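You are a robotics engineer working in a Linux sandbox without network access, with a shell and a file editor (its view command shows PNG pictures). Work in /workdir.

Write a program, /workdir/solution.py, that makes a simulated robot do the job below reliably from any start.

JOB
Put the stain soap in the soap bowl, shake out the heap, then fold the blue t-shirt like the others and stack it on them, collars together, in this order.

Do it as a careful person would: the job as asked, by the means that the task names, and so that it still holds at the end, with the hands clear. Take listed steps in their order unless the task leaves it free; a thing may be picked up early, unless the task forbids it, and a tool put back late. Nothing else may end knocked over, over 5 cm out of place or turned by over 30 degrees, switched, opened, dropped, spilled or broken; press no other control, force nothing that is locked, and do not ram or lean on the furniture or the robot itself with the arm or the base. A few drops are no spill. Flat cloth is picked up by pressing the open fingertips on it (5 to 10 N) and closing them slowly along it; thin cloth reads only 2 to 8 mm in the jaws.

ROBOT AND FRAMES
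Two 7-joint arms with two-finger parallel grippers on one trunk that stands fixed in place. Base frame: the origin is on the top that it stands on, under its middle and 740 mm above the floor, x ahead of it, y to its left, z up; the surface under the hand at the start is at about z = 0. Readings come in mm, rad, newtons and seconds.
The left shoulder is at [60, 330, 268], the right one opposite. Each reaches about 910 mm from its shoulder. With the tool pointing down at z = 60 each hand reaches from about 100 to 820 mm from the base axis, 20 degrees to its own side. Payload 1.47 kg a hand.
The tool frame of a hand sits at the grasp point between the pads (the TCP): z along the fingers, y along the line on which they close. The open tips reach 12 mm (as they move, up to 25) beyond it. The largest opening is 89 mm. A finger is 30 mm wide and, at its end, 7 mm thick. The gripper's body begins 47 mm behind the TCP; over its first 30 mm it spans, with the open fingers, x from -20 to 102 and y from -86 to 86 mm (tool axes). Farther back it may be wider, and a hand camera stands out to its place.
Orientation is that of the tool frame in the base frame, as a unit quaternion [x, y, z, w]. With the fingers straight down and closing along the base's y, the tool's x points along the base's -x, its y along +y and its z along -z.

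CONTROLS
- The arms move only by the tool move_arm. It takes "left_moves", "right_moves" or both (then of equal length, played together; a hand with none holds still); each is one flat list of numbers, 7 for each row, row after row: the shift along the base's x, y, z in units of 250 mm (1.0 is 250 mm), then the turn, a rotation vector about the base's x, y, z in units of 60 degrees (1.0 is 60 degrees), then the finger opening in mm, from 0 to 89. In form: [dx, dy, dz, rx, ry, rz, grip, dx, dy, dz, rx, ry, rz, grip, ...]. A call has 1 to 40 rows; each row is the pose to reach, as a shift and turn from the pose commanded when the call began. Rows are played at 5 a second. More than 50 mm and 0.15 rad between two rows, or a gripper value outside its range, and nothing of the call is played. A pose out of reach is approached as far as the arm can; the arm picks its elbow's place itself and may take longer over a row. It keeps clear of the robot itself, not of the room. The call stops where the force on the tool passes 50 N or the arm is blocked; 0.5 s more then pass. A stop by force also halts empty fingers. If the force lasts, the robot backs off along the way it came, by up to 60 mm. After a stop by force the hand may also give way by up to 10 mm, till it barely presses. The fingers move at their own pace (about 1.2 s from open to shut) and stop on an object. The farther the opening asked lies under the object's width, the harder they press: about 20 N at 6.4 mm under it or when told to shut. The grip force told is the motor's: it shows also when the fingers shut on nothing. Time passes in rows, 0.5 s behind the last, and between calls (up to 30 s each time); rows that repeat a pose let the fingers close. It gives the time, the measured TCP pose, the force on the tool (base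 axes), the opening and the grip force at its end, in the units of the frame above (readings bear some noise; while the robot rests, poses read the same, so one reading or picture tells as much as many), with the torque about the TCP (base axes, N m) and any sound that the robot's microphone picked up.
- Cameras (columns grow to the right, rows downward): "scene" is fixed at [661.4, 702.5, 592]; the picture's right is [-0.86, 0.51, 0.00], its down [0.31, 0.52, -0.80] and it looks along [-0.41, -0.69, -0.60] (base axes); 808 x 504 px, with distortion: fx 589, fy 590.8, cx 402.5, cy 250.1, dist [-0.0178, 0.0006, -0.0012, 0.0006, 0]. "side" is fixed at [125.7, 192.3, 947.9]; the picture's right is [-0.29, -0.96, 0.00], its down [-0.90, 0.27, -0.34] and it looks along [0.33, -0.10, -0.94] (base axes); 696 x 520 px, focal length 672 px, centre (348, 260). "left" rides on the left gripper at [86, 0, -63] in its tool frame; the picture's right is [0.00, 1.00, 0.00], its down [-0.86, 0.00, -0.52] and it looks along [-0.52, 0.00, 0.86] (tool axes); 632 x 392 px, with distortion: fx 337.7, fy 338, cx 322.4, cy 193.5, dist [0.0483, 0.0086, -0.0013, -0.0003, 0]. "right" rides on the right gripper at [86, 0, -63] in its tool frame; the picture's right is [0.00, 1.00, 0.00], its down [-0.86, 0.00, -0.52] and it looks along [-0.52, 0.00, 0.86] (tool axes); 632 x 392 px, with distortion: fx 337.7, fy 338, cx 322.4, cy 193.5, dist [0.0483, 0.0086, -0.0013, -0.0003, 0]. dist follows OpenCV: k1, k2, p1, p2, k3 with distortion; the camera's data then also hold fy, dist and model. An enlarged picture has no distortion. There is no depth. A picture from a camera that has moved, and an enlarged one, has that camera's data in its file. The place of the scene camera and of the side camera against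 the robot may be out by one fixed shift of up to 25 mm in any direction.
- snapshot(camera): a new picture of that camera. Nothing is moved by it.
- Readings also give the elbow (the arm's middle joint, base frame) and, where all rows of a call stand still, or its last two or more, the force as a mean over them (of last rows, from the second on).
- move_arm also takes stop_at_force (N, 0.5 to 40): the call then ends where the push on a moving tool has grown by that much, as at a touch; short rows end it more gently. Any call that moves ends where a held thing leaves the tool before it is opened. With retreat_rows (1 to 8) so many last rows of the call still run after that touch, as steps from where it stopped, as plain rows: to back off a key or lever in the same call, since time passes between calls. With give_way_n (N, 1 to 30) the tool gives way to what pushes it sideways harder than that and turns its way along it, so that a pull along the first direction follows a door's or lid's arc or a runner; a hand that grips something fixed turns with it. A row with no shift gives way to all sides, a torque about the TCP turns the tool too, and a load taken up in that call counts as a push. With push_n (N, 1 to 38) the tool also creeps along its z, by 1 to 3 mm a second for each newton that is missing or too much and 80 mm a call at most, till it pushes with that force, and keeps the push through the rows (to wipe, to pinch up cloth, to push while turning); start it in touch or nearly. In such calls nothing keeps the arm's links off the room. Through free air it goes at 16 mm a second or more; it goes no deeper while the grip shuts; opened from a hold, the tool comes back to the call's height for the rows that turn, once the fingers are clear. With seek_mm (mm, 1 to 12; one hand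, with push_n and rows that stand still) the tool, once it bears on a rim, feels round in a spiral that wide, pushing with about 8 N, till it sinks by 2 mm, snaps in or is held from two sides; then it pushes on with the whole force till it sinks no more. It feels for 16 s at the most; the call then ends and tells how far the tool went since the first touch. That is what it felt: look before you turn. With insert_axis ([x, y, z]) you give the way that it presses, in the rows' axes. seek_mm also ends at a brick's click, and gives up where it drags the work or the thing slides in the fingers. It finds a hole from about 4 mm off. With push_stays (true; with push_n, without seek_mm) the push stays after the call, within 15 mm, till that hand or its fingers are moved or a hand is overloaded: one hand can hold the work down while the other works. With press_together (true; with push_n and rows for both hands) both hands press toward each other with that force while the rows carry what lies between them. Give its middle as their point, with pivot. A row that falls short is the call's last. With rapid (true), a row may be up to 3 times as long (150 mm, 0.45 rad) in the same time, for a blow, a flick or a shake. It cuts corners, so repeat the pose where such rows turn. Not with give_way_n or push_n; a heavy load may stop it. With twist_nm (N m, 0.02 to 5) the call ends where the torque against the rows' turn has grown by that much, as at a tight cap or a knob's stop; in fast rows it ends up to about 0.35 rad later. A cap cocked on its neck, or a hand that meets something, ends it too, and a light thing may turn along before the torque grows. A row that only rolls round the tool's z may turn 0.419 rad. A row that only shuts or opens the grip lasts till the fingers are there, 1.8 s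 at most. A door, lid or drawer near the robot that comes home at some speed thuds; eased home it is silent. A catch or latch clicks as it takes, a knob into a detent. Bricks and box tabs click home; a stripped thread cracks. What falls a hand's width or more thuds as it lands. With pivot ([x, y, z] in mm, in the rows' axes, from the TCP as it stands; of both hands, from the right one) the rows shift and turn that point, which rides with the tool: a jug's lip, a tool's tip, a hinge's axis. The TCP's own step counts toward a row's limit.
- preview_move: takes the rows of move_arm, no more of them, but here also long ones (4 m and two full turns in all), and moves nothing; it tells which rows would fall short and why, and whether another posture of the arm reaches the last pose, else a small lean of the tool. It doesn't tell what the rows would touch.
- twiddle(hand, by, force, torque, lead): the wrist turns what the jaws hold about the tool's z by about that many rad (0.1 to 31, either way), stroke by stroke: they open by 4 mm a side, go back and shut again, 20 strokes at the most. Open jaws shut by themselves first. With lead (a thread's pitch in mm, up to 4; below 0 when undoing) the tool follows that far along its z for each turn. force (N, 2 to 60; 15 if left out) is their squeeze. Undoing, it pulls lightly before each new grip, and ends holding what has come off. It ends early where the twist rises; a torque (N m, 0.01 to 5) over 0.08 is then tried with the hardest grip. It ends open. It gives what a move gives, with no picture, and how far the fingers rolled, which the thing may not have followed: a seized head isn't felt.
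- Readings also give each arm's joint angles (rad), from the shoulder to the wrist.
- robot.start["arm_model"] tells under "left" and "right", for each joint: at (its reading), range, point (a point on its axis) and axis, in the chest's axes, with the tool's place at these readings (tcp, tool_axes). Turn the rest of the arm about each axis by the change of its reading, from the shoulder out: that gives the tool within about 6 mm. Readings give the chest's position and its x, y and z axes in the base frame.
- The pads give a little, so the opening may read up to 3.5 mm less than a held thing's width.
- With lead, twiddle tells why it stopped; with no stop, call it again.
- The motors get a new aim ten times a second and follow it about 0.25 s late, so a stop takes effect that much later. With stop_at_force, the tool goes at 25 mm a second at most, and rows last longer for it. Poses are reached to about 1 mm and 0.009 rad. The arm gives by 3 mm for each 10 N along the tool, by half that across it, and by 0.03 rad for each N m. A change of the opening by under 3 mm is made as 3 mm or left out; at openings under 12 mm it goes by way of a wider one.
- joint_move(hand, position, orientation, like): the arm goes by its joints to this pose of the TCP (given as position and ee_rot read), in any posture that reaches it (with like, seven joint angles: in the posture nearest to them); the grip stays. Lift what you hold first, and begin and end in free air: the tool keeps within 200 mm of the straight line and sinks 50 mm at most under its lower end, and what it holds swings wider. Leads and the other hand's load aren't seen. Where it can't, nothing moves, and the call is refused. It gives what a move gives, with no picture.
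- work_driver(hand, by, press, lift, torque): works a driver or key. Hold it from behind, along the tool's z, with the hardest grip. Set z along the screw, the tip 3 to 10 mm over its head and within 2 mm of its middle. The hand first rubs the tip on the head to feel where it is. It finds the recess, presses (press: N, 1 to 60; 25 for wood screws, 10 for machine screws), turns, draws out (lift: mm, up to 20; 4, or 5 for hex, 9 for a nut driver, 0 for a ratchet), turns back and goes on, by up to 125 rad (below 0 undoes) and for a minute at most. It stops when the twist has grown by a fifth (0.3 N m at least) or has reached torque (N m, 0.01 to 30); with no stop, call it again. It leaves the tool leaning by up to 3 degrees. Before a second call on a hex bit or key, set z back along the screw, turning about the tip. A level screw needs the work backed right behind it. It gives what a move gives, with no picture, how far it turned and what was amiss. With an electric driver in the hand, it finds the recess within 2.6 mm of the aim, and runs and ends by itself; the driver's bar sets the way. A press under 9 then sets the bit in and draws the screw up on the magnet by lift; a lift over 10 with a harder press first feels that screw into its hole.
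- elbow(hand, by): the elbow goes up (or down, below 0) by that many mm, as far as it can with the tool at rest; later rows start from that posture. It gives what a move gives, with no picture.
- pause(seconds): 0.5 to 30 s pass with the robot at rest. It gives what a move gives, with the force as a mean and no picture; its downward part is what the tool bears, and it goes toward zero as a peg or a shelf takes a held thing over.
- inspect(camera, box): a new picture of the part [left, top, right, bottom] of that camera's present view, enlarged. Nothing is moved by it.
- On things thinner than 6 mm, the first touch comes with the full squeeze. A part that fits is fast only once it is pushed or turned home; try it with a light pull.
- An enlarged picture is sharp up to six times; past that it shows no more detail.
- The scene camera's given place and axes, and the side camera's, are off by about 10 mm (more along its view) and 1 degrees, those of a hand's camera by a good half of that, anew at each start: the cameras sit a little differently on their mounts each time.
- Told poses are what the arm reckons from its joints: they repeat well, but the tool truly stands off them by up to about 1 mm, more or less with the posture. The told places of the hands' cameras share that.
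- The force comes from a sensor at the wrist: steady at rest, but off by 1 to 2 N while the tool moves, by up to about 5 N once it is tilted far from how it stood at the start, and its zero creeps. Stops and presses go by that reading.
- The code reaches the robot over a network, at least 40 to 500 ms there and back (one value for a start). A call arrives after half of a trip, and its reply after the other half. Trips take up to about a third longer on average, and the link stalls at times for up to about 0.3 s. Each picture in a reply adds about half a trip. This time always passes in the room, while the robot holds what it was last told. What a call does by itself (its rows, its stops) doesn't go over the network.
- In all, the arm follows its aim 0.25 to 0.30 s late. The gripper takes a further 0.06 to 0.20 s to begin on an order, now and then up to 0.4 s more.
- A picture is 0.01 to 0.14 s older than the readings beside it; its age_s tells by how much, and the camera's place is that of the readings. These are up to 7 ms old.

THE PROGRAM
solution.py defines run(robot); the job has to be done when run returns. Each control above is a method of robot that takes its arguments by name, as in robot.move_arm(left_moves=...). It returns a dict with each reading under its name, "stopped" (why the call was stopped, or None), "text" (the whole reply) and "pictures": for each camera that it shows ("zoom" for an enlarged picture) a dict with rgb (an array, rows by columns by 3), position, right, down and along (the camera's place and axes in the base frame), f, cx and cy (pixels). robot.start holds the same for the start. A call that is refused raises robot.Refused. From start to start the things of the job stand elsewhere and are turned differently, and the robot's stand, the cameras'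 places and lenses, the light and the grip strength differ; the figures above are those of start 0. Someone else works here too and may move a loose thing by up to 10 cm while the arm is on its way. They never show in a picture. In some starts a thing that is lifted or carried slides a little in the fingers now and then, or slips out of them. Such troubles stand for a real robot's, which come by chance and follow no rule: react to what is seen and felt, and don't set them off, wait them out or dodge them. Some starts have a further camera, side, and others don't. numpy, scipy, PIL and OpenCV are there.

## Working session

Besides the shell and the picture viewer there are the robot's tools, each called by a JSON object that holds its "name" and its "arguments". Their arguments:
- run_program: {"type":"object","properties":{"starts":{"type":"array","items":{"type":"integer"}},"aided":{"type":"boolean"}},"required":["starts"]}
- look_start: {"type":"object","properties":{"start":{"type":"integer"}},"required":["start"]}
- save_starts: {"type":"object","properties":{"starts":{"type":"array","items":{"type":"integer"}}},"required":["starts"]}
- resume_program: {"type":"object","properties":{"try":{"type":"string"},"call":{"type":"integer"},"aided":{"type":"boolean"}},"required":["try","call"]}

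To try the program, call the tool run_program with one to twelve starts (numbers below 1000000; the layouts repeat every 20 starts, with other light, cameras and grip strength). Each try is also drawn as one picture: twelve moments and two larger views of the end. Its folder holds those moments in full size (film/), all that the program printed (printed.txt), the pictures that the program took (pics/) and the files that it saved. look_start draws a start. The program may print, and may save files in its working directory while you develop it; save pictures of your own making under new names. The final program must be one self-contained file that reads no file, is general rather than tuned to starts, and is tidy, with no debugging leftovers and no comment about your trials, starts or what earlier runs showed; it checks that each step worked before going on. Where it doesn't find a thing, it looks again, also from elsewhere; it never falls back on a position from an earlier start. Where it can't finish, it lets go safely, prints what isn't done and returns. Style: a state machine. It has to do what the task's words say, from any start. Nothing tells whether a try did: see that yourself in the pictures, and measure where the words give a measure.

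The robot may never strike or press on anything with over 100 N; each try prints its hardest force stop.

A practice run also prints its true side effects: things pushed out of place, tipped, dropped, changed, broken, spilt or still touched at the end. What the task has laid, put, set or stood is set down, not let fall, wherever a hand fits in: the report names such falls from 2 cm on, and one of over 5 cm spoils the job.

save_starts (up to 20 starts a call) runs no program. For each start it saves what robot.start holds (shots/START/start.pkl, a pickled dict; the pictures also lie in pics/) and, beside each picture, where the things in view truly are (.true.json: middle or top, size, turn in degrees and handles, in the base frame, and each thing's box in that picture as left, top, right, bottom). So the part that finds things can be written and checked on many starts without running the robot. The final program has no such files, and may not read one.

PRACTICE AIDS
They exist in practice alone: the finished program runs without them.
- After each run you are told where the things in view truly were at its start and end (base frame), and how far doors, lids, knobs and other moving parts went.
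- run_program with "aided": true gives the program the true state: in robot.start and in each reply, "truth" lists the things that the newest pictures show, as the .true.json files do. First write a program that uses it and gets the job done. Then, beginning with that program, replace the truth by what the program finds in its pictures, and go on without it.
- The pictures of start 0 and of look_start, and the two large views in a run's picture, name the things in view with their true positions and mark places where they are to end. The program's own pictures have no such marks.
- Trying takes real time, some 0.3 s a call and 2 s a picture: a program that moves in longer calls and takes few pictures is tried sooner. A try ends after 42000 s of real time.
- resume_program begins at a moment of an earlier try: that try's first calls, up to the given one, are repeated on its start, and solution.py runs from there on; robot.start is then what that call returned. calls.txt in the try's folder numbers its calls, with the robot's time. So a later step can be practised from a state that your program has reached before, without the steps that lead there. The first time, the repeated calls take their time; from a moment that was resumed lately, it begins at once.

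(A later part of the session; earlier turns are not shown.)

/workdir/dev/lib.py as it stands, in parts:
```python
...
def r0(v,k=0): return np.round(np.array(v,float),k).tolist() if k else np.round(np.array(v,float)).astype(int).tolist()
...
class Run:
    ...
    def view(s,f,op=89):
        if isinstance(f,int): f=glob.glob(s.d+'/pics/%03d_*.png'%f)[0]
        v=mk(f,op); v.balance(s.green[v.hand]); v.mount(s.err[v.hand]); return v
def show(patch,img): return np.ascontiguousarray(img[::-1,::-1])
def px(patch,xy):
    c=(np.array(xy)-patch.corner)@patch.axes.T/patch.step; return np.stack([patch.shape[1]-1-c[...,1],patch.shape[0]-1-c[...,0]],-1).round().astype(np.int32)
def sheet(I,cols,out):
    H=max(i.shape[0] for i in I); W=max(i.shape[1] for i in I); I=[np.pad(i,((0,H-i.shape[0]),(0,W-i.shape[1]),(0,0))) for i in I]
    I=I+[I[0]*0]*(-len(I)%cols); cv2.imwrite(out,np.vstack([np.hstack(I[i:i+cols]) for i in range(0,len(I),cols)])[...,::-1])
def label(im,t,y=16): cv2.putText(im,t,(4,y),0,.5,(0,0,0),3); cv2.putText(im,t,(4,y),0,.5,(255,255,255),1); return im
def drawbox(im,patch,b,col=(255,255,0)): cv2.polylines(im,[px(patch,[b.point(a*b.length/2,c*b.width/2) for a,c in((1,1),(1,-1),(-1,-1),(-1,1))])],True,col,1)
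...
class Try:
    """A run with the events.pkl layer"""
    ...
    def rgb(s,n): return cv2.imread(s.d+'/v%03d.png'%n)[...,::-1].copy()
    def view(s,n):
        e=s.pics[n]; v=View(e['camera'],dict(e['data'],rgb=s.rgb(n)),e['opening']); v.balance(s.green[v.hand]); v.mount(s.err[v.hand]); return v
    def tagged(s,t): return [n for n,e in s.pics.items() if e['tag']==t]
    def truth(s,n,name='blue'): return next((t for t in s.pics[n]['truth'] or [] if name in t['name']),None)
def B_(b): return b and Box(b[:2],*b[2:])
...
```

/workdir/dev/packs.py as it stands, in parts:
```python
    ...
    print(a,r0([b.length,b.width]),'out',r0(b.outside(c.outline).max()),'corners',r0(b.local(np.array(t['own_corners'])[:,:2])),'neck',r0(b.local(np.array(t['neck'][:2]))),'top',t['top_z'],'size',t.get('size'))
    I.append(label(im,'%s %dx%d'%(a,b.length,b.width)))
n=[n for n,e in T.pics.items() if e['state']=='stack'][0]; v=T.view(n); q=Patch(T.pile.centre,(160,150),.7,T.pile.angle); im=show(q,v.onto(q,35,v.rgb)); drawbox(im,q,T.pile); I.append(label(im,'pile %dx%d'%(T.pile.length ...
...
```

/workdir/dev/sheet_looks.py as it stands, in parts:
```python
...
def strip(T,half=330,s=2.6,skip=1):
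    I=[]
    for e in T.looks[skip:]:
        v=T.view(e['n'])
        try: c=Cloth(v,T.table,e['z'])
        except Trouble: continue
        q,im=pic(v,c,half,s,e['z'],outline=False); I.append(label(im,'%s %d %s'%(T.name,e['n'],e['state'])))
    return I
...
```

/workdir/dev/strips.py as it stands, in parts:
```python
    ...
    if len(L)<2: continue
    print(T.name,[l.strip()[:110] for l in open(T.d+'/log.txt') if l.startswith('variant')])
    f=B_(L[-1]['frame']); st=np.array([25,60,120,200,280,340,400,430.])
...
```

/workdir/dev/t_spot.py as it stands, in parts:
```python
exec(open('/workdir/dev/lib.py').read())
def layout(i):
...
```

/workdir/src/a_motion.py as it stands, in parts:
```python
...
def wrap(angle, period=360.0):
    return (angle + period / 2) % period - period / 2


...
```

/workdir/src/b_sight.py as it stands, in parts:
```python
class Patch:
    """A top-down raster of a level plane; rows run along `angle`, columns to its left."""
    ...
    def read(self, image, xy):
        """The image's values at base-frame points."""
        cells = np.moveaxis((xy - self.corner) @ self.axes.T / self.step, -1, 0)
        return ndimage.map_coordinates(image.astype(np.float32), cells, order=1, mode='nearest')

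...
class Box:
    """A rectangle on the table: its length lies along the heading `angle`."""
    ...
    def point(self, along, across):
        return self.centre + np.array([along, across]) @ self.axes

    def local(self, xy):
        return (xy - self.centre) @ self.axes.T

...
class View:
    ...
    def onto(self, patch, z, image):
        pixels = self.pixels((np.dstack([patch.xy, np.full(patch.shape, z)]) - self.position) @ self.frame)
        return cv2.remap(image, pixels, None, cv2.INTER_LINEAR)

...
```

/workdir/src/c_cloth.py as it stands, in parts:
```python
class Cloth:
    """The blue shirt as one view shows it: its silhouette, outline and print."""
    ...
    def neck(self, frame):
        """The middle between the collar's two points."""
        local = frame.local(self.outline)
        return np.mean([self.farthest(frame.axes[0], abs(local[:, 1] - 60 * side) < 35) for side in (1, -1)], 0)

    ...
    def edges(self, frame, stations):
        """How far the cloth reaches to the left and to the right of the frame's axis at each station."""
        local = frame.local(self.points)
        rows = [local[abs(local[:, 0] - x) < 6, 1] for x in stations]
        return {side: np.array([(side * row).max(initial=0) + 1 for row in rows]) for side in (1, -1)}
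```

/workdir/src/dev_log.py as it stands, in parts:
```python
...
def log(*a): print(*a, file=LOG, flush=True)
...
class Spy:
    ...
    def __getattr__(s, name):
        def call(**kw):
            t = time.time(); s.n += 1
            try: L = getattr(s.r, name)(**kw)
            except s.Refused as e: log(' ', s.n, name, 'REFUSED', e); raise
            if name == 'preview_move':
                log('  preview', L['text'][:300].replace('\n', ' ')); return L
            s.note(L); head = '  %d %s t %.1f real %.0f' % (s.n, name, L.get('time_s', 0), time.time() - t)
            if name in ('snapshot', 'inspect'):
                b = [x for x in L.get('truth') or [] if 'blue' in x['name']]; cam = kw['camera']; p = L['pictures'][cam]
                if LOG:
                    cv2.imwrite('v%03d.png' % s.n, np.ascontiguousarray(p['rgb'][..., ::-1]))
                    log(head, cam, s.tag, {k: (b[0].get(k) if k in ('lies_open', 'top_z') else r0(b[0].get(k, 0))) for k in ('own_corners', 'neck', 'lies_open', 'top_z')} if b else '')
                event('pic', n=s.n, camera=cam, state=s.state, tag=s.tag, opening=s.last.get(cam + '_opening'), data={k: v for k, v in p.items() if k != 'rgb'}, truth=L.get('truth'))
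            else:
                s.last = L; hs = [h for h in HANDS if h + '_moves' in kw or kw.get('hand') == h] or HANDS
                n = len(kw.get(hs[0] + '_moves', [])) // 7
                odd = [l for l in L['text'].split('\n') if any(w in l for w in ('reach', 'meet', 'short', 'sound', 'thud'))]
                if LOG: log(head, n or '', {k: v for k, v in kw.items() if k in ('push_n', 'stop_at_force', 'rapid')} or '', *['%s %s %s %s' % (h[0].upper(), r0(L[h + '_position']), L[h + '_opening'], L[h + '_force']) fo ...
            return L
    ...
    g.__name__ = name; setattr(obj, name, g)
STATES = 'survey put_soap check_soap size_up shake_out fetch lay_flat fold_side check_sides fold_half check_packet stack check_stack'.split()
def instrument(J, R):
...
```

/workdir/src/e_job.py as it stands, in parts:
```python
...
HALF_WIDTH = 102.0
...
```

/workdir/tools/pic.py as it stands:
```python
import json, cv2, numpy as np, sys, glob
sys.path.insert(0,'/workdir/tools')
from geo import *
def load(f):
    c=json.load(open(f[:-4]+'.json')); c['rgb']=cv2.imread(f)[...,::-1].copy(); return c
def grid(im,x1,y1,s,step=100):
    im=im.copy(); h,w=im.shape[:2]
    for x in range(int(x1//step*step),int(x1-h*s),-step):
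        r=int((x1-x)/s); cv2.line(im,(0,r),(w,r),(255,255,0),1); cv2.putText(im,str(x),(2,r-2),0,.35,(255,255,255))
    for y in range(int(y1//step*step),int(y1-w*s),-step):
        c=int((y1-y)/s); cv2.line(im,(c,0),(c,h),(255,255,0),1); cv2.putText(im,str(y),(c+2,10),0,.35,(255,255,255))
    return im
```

View /workdir/view/a.png

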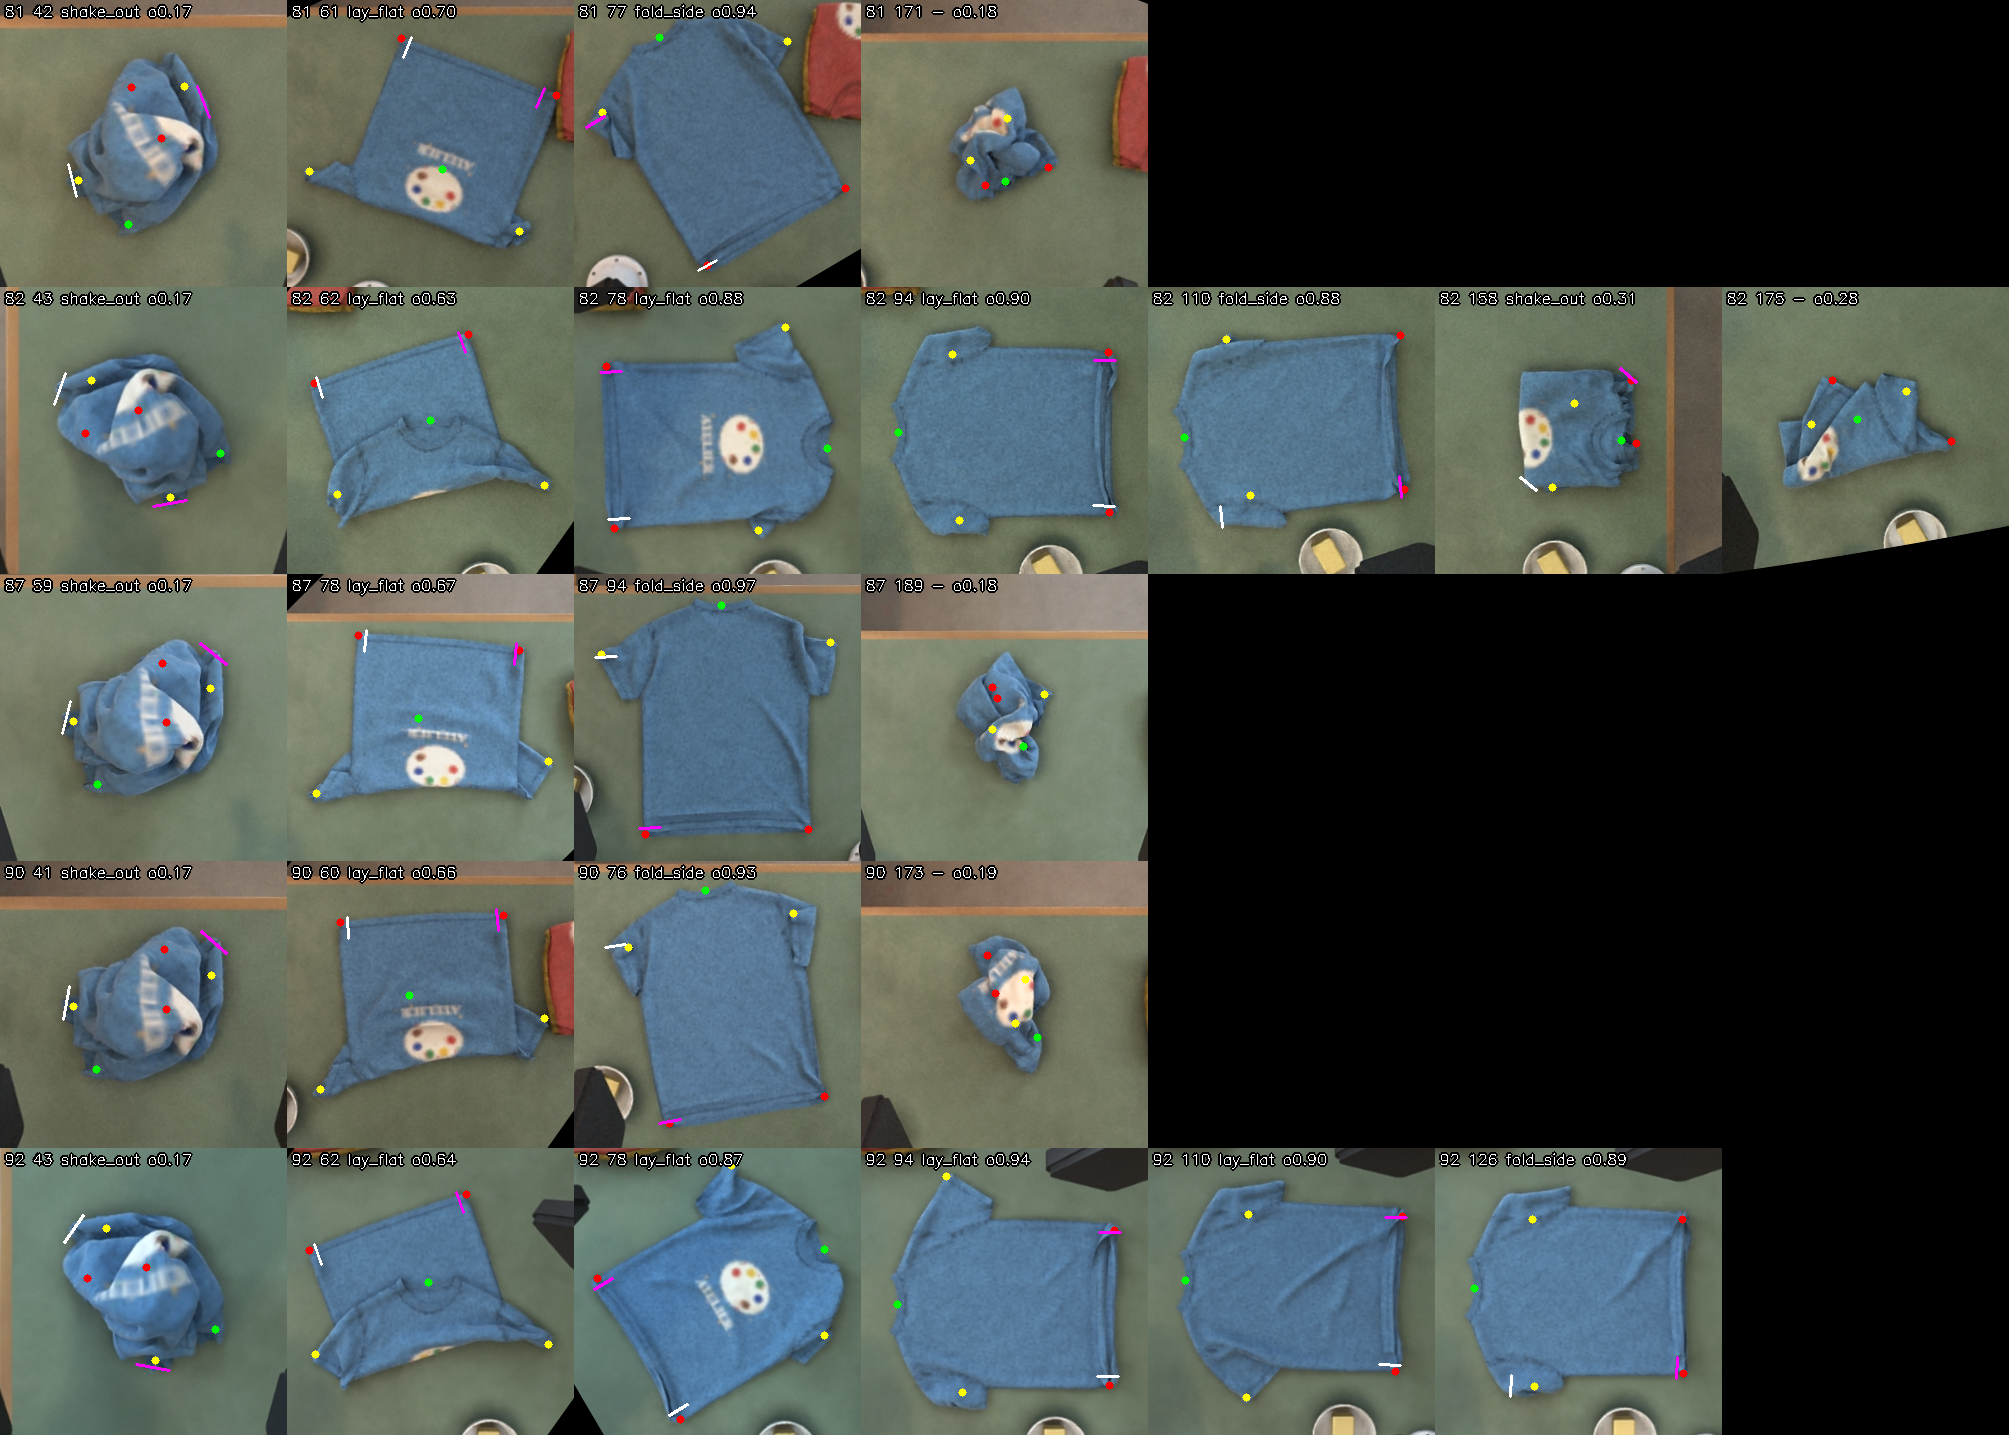

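```bash
cd /workdir && cat > dev/stacks.py <<'E'
exec(open('/workdir/dev/lib.py').read())
I=[]
for a in sys.argv[1:]:
    T=Try(a); M=[e for e in T.E if e['kind']=='measure']; row=[]
    for m in M:
        if m['state'] not in('check_packet','check_stack'): continue
        n=max(k for k in T.pics if k<=m['n']); v=T.view(n); z=14 if m['state']=='check_packet' else 55; b=B_(m['shape']); P=B_(m['pile'])
        f=b if z==14 else P; q=Patch(f.centre,(160,150),.9,f.angle); im=show(q,v.onto(q,z,v.rgb)); drawbox(im,q,b)
        if z>20:
            drawbox(im,q,Box(P.centre,P.angle,244,215),(255,255,255))
            t=T.truth(n); r=T.truth(n,'red') or T.truth(max(k for k in T.pics if T.truth(k,'red')),'red'); RP=Box(r['centre'][:2],r['yaw']-90,244,215)
            tk=[k for k in T.takes if k['state']=='stack' and k['n']<n][-1]
            print(T.name,'rel',r0(P.local(b.centre)),'ang %.0f'%wrap(b.angle-P.angle),'true middle',r0(RP.local(np.array(t['centre'][:2]))),'neck',r0(RP.local(np.array(t['neck'][:2]))),t['neck'][2],'hem',r0(RP.local(np.array(t['own_corners'])[:2,:2])),'top',t['top_z'],'pile err',r0(RP.local(P.centre)),r0(wrap(P.angle-RP.angle)))
            print('     ',[l.strip()[:220] for l in open(T.d+'/log.txt') if l.startswith('take')][T.takes.index(tk)])
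        row.append(label(im,'%s %dx%d'%(T.name,b.length,b.width)))
    I+=(row+[np.zeros((10,10,3),np.uint8)]*2)[:2]
sheet(I,6,'/workdir/view/a.png')
E
python dev/stacks.py 80 81 83 85 87 88 90 95 96 98 82
```

```text
80 rel [8, 2] ang -1 true middle [14, 3] neck [-105, 16] 46.0 hem [[-116, -47], [-98, 39]] top 86.0 pile err [-1, 2] 0
      take cost 16.4 {'left': ([188, 120, 1], 92, 5, '->', [444, -183, 72], [5, 2, -7, 34, -3, -10, 18, -2, -6], 0), 'right': ([205, -27, 1], -78, 8, '->', [408, -327, 72], [8, 2, 3, 34, 2, 4, 15, 5, 4], 0)}
81 rel [-2, -4] ang -8 true middle [3, -7] neck [-118, 11] 43.0 hem [[-118, -35], [-78, 77]] top 87.0 pile err [-1, 3] 0
      take cost 24.5 {'left': ([153, 78, 0], 99, 1, '->', [467, -87, 78], [-1, 0, -20, 23, -2, -21, 36, 1, -22], 0), 'right': ([229, -49, 1], -57, 6, '->', [466, -235, 73], [6, 2, 4, 25, 10, 5, 9, 13, 5], 0)}
83 rel [-4, 9] ang 0 true middle [3, 11] neck [-111, 21] 48.0 hem [[-133, -32], [-113, 52]] top 83.0 pile err [0, 1] -1
      take cost 54.6 {'left': ([174, -58, 2], 124, 7, '->', [452, -445, 79], [3, -7, 14, 50, -39, 33, 26, -39, 20], 24), 'right': ([221, -198, 1], -71, 6, '->', [465, -592, 71], [-4, -5, 0, 14, -7, 3, 15, 0, 4], 24)}
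85 rel [-14, -5] ang -0 true middle [-6, -2] neck [-123, 6] 46.0 hem [[-140, -46], [-114, 39]] top 84.0 pile err [0, 1] -1
      take cost 45.6 {'left': ([171, 2, 2], 126, 10, '->', [408, -484, 81], [6, -7, 26, 31, -62, 21, 1, -50, 27], 0), 'right': ([191, -145, 2], -76, 7, '->', [462, -622, 74], [2, -7, 5, 18, 4, -1, 20, 8, 4], 0)}
87 rel [4, -3] ang -4 true middle [13, 4] neck [-107, 15] 48.0 hem [[-113, -48], [-87, 42]] top 85.0 pile err [0, 0] -1
      take cost 31.2 {'left': ([142, 31, 2], 79, 8, '->', [352, -421, 75], [3, -7, -15, 18, -41, -33, -4, -28, -20], 0), 'right': ([151, -117, 2], -81, 8, '->', [400, -561, 73], [6, -5, 5, 14, 10, 13, 20, 5, -1], 0)}
88 rel [-21, -4] ang 2 true middle [-16, 0] neck [-132, 5] 36.0 hem [[-140, -45], [-141, 48]] top 93.0 pile err [-1, 3] -1
      take cost 47.1 {'left': ([198, 47, 2], 76, 10, '->', [441, -431, 80], [6, -8, -4, 46, -48, -1, 24, -31, -10], 24), 'right': ([169, -98, 2], -80, 9, '->', [404, -574, 71], [8, -4, 20, 14, -4, 20, 8, -6, 19], 24)}
90 rel [-23, 0] ang -2 true middle [-21, 0] neck [-134, 7] 35.0 hem [[-145, -34], [-139, 41]] top 80.0 pile err [-2, 1] -1
      take cost 22.0 {'left': ([177, 87, 1], 84, 5, '->', [418, -319, 74], [5, 0, -16, 14, -41, -27, 20, -12, -19], 0), 'right': ([201, -59, 1], -79, 5, '->', [434, -466, 71], [5, 1, 1, 32, -5, 0, 13, 2, -2], 0)}
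95 rel [5, 9] ang 1 true middle [16, 8] neck [-101, 7] 52.0 hem [[-113, -46], [-105, 37]] top 95.0 pile err [1, 2] -1
      take cost 33.8 {'left': ([184, -7, 1], 82, 7, '->', [436, -421, 78], [5, -5, -16, 21, -54, -6, 11, -34, -13], 0), 'right': ([204, -153, 1], -79, 4, '->', [471, -564, 76], [-2, -3, 2, 18, 6, 1, 30, 10, 0], 0)}
96 rel [0, -3] ang -3 true middle [5, 2] neck [-112, 16] 49.0 hem [[-120, -36], [-116, 61]] top 75.0 pile err [-1, 3] -1
      take cost 22.3 {'left': ([153, 75, 0], 91, 2, '->', [478, -106, 74], [2, 0, -20, 28, -25, -22, 19, -1, -27], 0), 'right': ([208, -62, 1], -67, 5, '->', [428, -245, 73], [5, 1, 2, 32, 6, 1, 13, 8, 0], 0)}
98 rel [-19, -6] ang -1 true middle [-13, -5] neck [-131, 11] 40.0 hem [[-130, -12], [-136, 46]] top 87.0 pile err [2, 2] -1
      take cost 19.7 {'left': ([131, 87, 1], 129, 8, '->', [362, -201, 76], [8, 0, 18, 33, -5, 14, 20, -15, 20], 0), 'right': ([188, -49, 1], -68, 6, '->', [435, -330, 72], [6, 2, 1, 35, 15, -6, 13, 3, 0], 0)}
```

View /workdir/view/a.png

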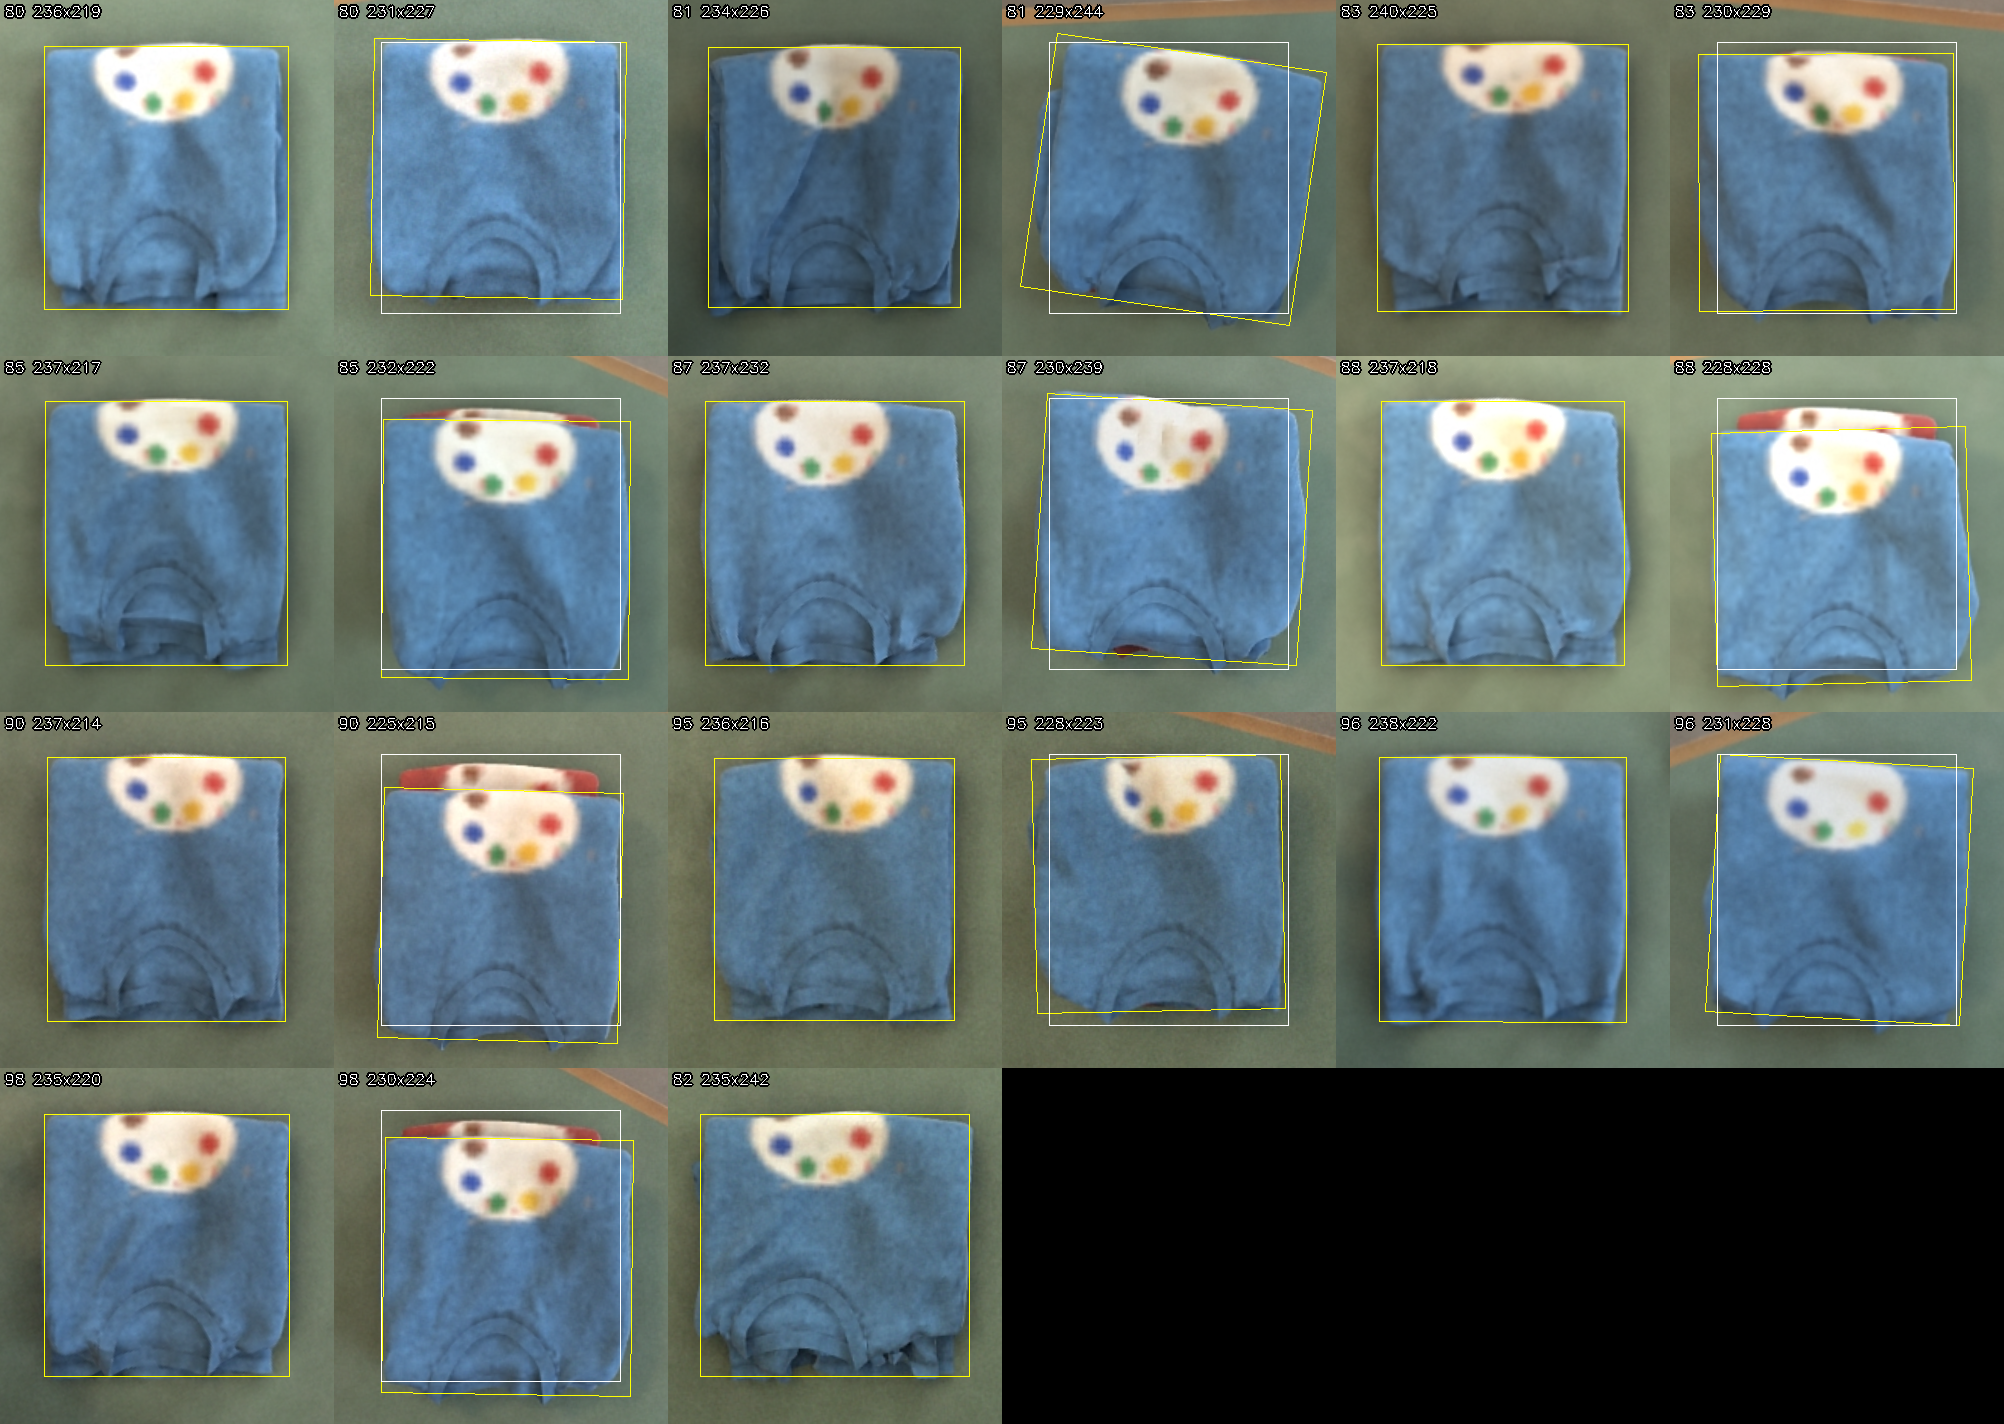

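```bash
cd /workdir && cat > dev/held.py <<'E'
exec(open('/workdir/dev/lib.py').read())
I=[]
for a in sys.argv[1:]:
    T=Try(a); tk=[k for k in T.takes if k['state']=='stack'][0]; P=B_(tk['pile']); S=B_(tk['shape'])
    H=[n for n in T.tagged('held') if T.pics[n]['state']=='stack'][:3]; m=[e for e in T.E if e['kind']=='measure' and e['state']=='check_stack'][0]; n1=max(k for k in T.pics if k<=m['n'])
    t0=T.truth(max(k for k in T.pics if k<=tk['n'] and T.truth(k))); th=next(T.truth(n) for n in H if T.truth(n)); t1=T.truth(n1)
    f=lambda t,F:(r0(F.local(np.array(t['centre'][:2]))),r0(F.local(np.array(t['neck'][:2])))+[t['neck'][2]],r0(F.local(np.array(t['own_corners'])[:2,:2])[:,0]))
    print(T.name,'before',*f(t0,S),'| held',*f(th,P),'| after',*f(t1,P))
    L=[l for l in open(T.d+'/log.txt')]; k=[i for i,l in enumerate(L) if l.startswith('STATE stack')][0]
    print('    pinch at',[r0(S.local(p[1][0][:2])) for p in tk['paths'].values()],'end',[r0(P.local(p[-3][0][:2])) for p in tk['paths'].values()],'openings',[re.findall(r'\] ([\d.]+) \[',l)[:2] for l in L[k:k+22] if 'move_arm' in l][-5:-1])
    for n in H:
        im=T.rgb(n); I.append(label(cv2.resize(im,(480,298)),'%s %s'%(T.name,T.pics[n]['camera'])))
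sheet(I,3 if len(I)<13 else 6,'/workdir/view/a.png')
E
python dev/held.py 80 81 83 85 87 88 90 95 96 98; python dev/held.py 80 95 90 88 >/dev/null
```

```text
80 before [12, 1] [-107, 11, 11.0] [-118, -100] | held [18, 1] [-74, 17, 94.0] [-79, -73] | after [15, 1] [-104, 14, 46.0] [-115, -97]
    pinch at [[-86, 74], [-92, -74]] end [[-54, 74], [-61, -74]] openings [['9.2', '9.2'], ['8.8', '8.4'], ['8.4', '8.0'], ['33.6', '33.2']]
81 before [9, -1] [-116, 4, 7.0] [-107, -112] | held [21, -4] [-79, 5, 81.0] [-71, -62] | after [4, -10] [-118, 7, 43.0] [-117, -78]
    pinch at [[-91, 74], [-85, -74]] end [[-59, 74], [-53, -74]] openings [['7.2', '10.0'], ['5.2', '8.8'], ['5.2', '8.8'], ['30.0', '34.0']]
83 before [11, -3] [-102, 2, 7.0] [-120, -109] | held [17, 10] [-78, 10, 100.0] [-78, -69] | after [3, 10] [-111, 18, 48.0] [-132, -114]
    pinch at [[-92, 74], [-94, -74]] end [[-60, 74], [-62, -74]] openings [['6.5', '8.1'], ['5.9', '6.5'], ['5.9', '6.5'], ['30.7', '31.6']]
85 before [9, -2] [-100, 5, 12.0] [-121, -108] | held [16, 1] [-70, 2, 108.0] [-77, -81] | after [-6, -3] [-123, 2, 46.0] [-139, -115]
    pinch at [[-90, 74], [-94, -74]] end [[-58, 74], [-62, -74]] openings [['9.6', '7.5'], ['9.2', '6.8'], ['8.8', '6.8'], ['34.1', '31.6']]
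87 before [7, 7] [-116, 15, 6.0] [-117, -105] | held [15, 4] [-77, 17, 108.0] [-71, -80] | after [13, 4] [-107, 13, 48.0] [-112, -88]
    pinch at [[-87, 74], [-89, -74]] end [[-55, 74], [-57, -74]] openings [['8.8', '8.4'], ['7.7', '7.7'], ['7.7', '7.7'], ['32.5', '32.5']]
88 before [11, 0] [-108, 3, 7.0] [-116, -106] | held [16, -4] [-82, 0, 97.0] [-81, -86] | after [-16, -3] [-131, 0, 36.0] [-138, -141]
    pinch at [[-88, 74], [-91, -74]] end [[-56, 74], [-59, -74]] openings [['9.0', '7.4'], ['8.2', '7.0'], ['8.2', '7.0'], ['33.1', '32.4']]
90 before [11, -2] [-103, -3, 6.0] [-122, -109] | held [20, -3] [-81, 2, 88.0] [-73, -87] | after [-19, -1] [-132, 3, 35.0] [-142, -138]
    pinch at [[-90, 74], [-91, -74]] end [[-58, 74], [-59, -74]] openings [['8.0', '10.4'], ['7.2', '9.2'], ['7.2', '9.2'], ['32.4', '34.4']]
95 before [12, 0] [-103, -4, 14.0] [-121, -106] | held [16, 6] [-74, 7, 105.0] [-78, -87] | after [15, 6] [-102, 3, 52.0] [-112, -106]
    pinch at [[-88, 74], [-91, -74]] end [[-56, 74], [-59, -74]] openings [['9.3', '8.4'], ['8.1', '6.5'], ['8.1', '6.5'], ['33.2', '31.6']]
96 before [8, 1] [-103, 11, 6.0] [-115, -110] | held [19, 0] [-76, 12, 90.0] [-73, -81] | after [6, -1] [-111, 11, 49.0] [-119, -116]
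    pinch at [[-93, 74], [-91, -74]] end [[-61, 74], [-59, -74]] openings [['8.6', '8.6'], ['7.4', '8.2'], ['7.4', '7.4'], ['32.8', '32.0']]
98 before [8, -4] [-110, 5, 7.0] [-99, -104] | held [16, -7] [-74, 16, 102.0] [-74, -63] | after [-15, -7] [-133, 8, 40.0] [-132, -138]
    pinch at [[-91, 74], [-87, -74]] end [[-59, 74], [-55, -74]] openings [['9.7', '10.3'], ['8.7', '8.7'], ['8.7', '8.7'], ['34.0', '34.0']]
```

View /workdir/view/a.png

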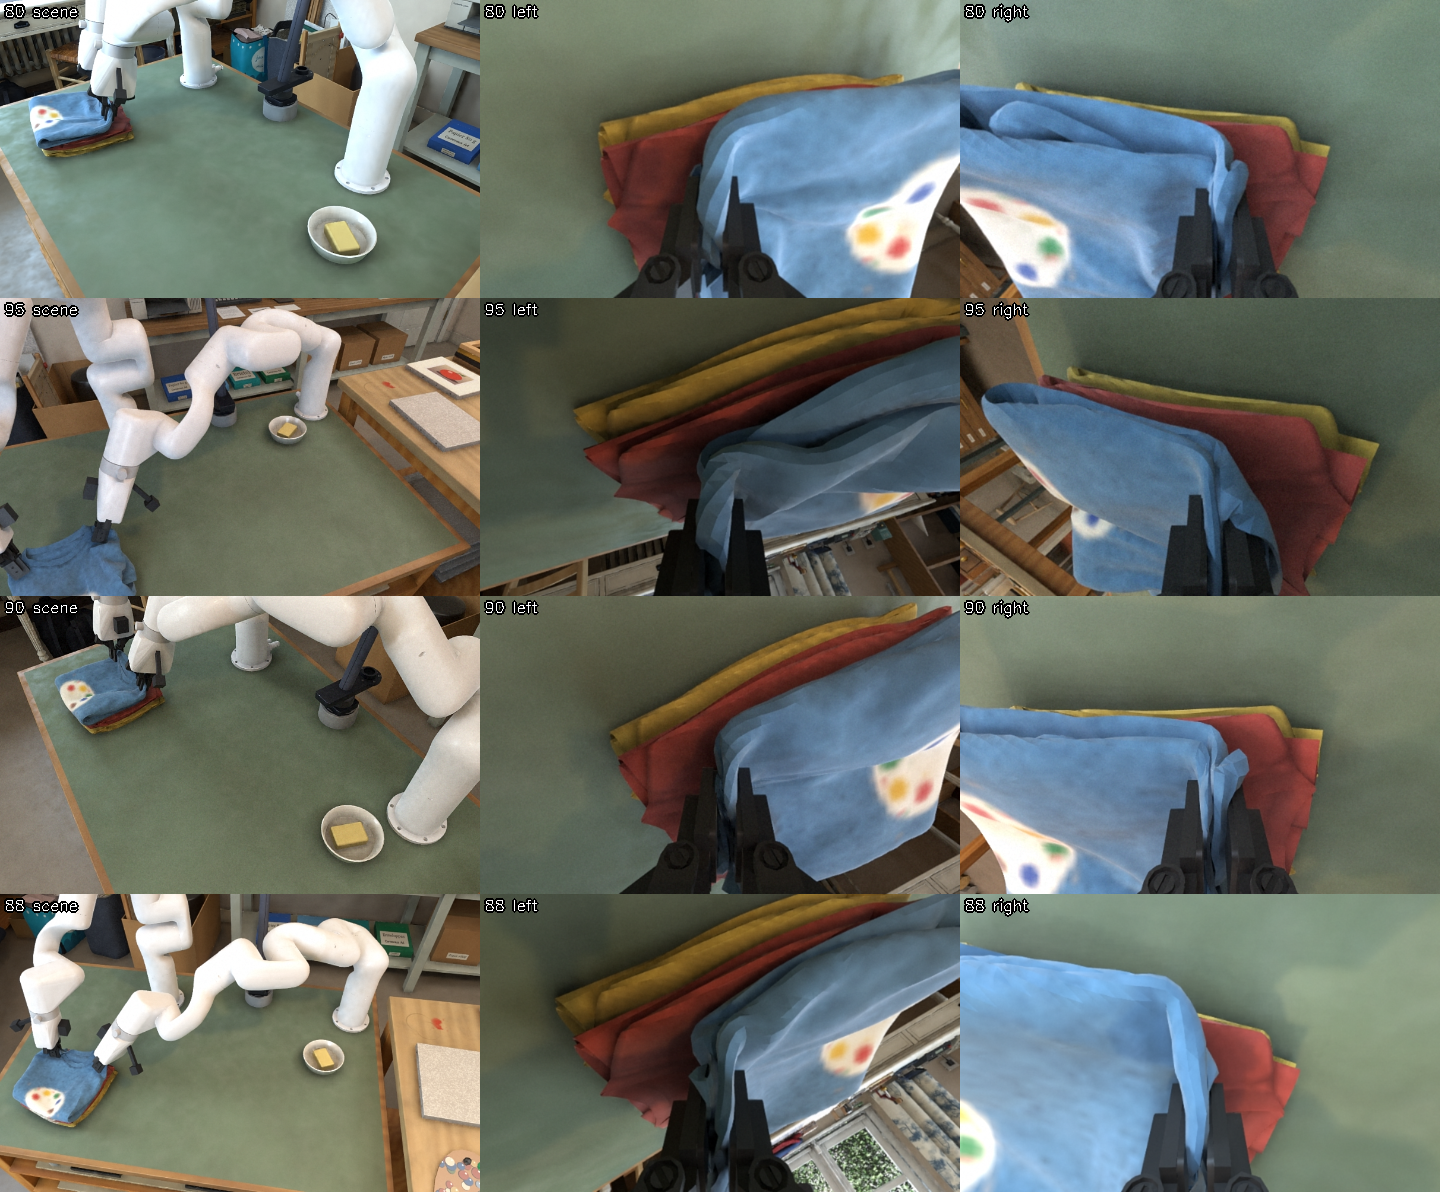

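```bash
cd /workdir && cat > dev/strips.py <<'E'
exec(open('/workdir/dev/lib.py').read())
I=[]
for a in sys.argv[1:]:
    T=Try(a); L=[e for e in T.looks if e['state']=='check_sides']
    if len(L)<2: continue
    f=B_(L[1]['frame']); st=np.array([25,60,120,200,280,340,400,430.]); print(T.name)
    e0=[e for e in T.looks if e['n']<L[0]['n']][-1]
    for e in [e0]+L[:2]:
        v=T.view(e['n']); c=Cloth(v,T.table,e['z']); E=c.edges(f,st); t=T.truth(e['n'])
        print('   L',r0(E[1]),'R',r0(E[-1]),'own',t and r0(f.local(np.array(t['own_corners'])[:,:2])),'neck',r0(f.local(c.neck(f))))
        q=Patch(f.point(240,0),(275,275),1.7,f.angle); im=show(q,v.onto(q,6,v.rgb)); drawbox(im,q,Box(f.point(245,0),f.angle,490,2*HALF_WIDTH))
        for x in [k for k in T.takes if k['n']>=e['n']][:1]:
            for h,p in x['paths'].items():
                d=Rot.from_quat(p[1][1]).apply([0,1,0])[:2]*22
                cv2.line(im,*[tuple(px(q,p[1][0][:2]+s*d).tolist()) for s in(1,-1)],(255,255,255) if h=='left' else (255,0,255),2)
        I.append(label(im,'%s %d'%(T.name,e['n'])))
sheet(I,6,'/workdir/view/a.png')
E
python dev/strips.py 80 81 82 83 85 87 88 90 92 95 96 98
```

```text
80
   L [176, 176, 175, 176, 222, 259, 213, 170] R [179, 177, 177, 178, 196, 220, 230, 178] own [[6, -182], [14, 161], [370, 256], [392, -197]] neck [481, 0]
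   L [88, 96, 104, 107, 109, 109, 107, 103] R [163, 161, 161, 165, 187, 215, 201, 149] own [[-9, -162], [11, 32], [365, -49], [381, -188]] neck [474, 8]
   L [89, 94, 98, 97, 97, 98, 96, 93] R [106, 108, 108, 106, 102, 100, 98, 96] own [[-15, -43], [10, 33], [362, -43], [376, 19]] neck [476, -2]
81
   L [175, 178, 178, 177, 176, 206, 223, 185] R [174, 178, 179, 178, 180, 230, 196, 173] own [[6, -172], [16, 160], [407, 183], [334, -227]] neck [491, 0]
   L [123, 125, 124, 119, 112, 108, 101, 97] R [161, 165, 167, 168, 171, 228, 192, 165] own [[6, -159], [17, 64], [391, -11], [334, -227]] neck [491, 7]
   L [113, 117, 115, 115, 110, 108, 103, 98] R [101, 103, 109, 112, 108, 104, 100, 97] own [[10, -32], [12, 55], [381, 6], [330, 22]] neck [488, 5]
82
   L [168, 177, 175, 177, 210, 200, 191, 159] R [175, 177, 179, 181, 190, 207, 183, 162] own [[-18, -164], [9, 157], [331, 135], [346, -196]] neck [473, 0]
   L [86, 99, 109, 114, 112, 112, 107, 104] R [159, 161, 162, 165, 181, 207, 172, 151] own [[-20, -151], [-1, 39], [351, 86], [346, -195]] neck [472, 17]
   L [88, 96, 103, 107, 104, 110, 99, 95] R [93, 102, 114, 125, 129, 131, 135, 133] own [[-16, -66], [-7, 39], [348, 83], [346, -29]] neck [467, 4]
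83
   L [176, 175, 173, 172, 173, 230, 202, 180] R [182, 171, 173, 177, 179, 206, 224, 202] own [[21, -178], [8, 163], [340, 227], [403, -172]] neck [494, 0]
   L [104, 108, 110, 109, 110, 109, 108, 108] R [167, 163, 167, 172, 182, 204, 221, 192] own [[7, -163], [16, 36], [337, -22], [398, -170]] neck [491, 1]
   L [108, 110, 109, 103, 101, 101, 101, 98] R [88, 94, 102, 108, 108, 108, 107, 105] own [[3, -25], [21, 42], [335, -26], [394, 6]] neck [488, -11]
85
   L [174, 176, 176, 177, 217, 257, 239, 193] R [176, 176, 176, 178, 181, 226, 245, 200] own [[14, -169], [22, 162], [371, 255], [395, -224]] neck [493, 0]
   L [109, 110, 112, 110, 106, 105, 104, 103] R [158, 157, 159, 164, 187, 222, 218, 173] own [[1, -151], [10, 27], [361, -48], [384, -217]] neck [486, 7]
   L [97, 98, 100, 99, 97, 97, 97, 94] R [89, 94, 100, 102, 102, 100, 99, 98] own [[-4, -45], [8, 15], [355, -45], [365, 52]] neck [483, 0]
87
   L [177, 177, 176, 175, 176, 248, 246, 191] R [178, 175, 174, 176, 182, 234, 239, 171] own [[7, -171], [4, 171], [383, 256], [398, -225]] neck [493, 0]
   L [102, 104, 106, 107, 106, 104, 103, 101] R [159, 156, 159, 164, 214, 232, 198, 165] own [[-5, -150], [5, 27], [366, -52], [385, -227]] neck [485, 5]
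   L [89, 91, 96, 99, 100, 102, 103, 99] R [78, 89, 99, 106, 110, 113, 115, 117] own [[-1, -31], [-1, 10], [362, -37], [370, 24]] neck [478, 4]
88
   L [172, 174, 176, 175, 213, 255, 228, 191] R [173, 174, 176, 180, 224, 257, 245, 194] own [[11, -161], [9, 161], [366, 254], [383, -263]] neck [492, 0]
   L [102, 104, 107, 109, 108, 108, 106, 104] R [159, 160, 162, 168, 218, 255, 217, 174] own [[5, -147], [12, 28], [359, -50], [370, -257]] neck [487, 8]
   L [94, 95, 99, 100, 100, 99, 98, 95] R [88, 95, 100, 103, 102, 103, 104, 103] own [[-4, -54], [5, 18], [352, -48], [367, 55]] neck [481, -2]
90
   L [171, 173, 176, 175, 176, 209, 224, 190] R [180, 174, 175, 178, 182, 207, 224, 202] own [[14, -172], [13, 156], [391, 181], [404, -173]] neck [493, 0]
   L [109, 110, 111, 114, 115, 113, 111, 109] R [161, 160, 161, 164, 173, 196, 213, 183] own [[5, -158], [10, 37], [387, 7], [400, -163]] neck [489, 11]
   L [98, 100, 100, 108, 111, 108, 108, 105] R [75, 84, 92, 94, 94, 93, 93, 92] own [[0, -37], [11, 29], [383, 7], [390, 19]] neck [487, 2]
92
   L [174, 176, 176, 179, 216, 226, 197, 143] R [173, 172, 175, 177, 216, 205, 187, 130] own [[12, -155], [2, 168], [314, 203], [327, -147]] neck [461, 0]
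   L [72, 77, 90, 96, 98, 98, 98, 97] R [181, 175, 171, 168, 208, 198, 175, 112] own [[20, -165], [-5, 47], [325, 12], [326, -146]] neck [456, 16]
   L [91, 84, 93, 87, 83, 82, 78, 78] R [96, 104, 112, 113, 109, 105, 102, 98] own [[10, -30], [1, 69], [314, 11], [340, -65]] neck [458, -3]
95
   L [174, 174, 174, 173, 174, 202, 221, 184] R [181, 175, 175, 177, 180, 208, 224, 200] own [[15, -171], [7, 168], [393, 178], [403, -172]] neck [494, 0]
   L [105, 106, 110, 114, 116, 116, 114, 113] R [164, 160, 161, 165, 177, 199, 215, 180] own [[6, -157], [11, 28], [389, 14], [397, -164]] neck [488, 8]
   L [101, 102, 105, 107, 108, 109, 108, 105] R [80, 86, 92, 96, 96, 95, 94, 93] own [[-5, -44], [14, 26], [381, 41], [395, 18]] neck [484, -2]
96
   L [174, 177, 177, 177, 219, 255, 240, 195] R [178, 176, 177, 176, 181, 246, 240, 198] own [[5, -173], [9, 161], [370, 257], [378, -256]] neck [492, 0]
   L [112, 115, 114, 113, 110, 107, 106, 104] R [162, 160, 162, 162, 184, 241, 217, 183] own [[4, -159], [14, 51], [355, -54], [376, -247]] neck [488, 15]
   L [106, 108, 106, 105, 101, 99, 98, 96] R [106, 109, 109, 107, 105, 105, 104, 101] own [[4, -40], [11, 45], [351, -57], [376, 43]] neck [487, 5]
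98
   L [171, 176, 175, 175, 215, 256, 235, 192] R [183, 174, 174, 176, 181, 216, 234, 199] own [[17, -176], [16, 163], [382, 258], [403, -203]] neck [492, 0]
   L [102, 108, 113, 116, 115, 111, 109, 107] R [167, 160, 161, 164, 169, 204, 223, 185] own [[15, -161], [25, 47], [370, -32], [403, -192]] neck [492, 11]
   L [99, 102, 103, 104, 103, 100, 98, 96] R [100, 100, 106, 109, 107, 106, 104, 103] own [[22, -19], [17, 35], [370, -41], [395, 20]] neck [490, 0]
```

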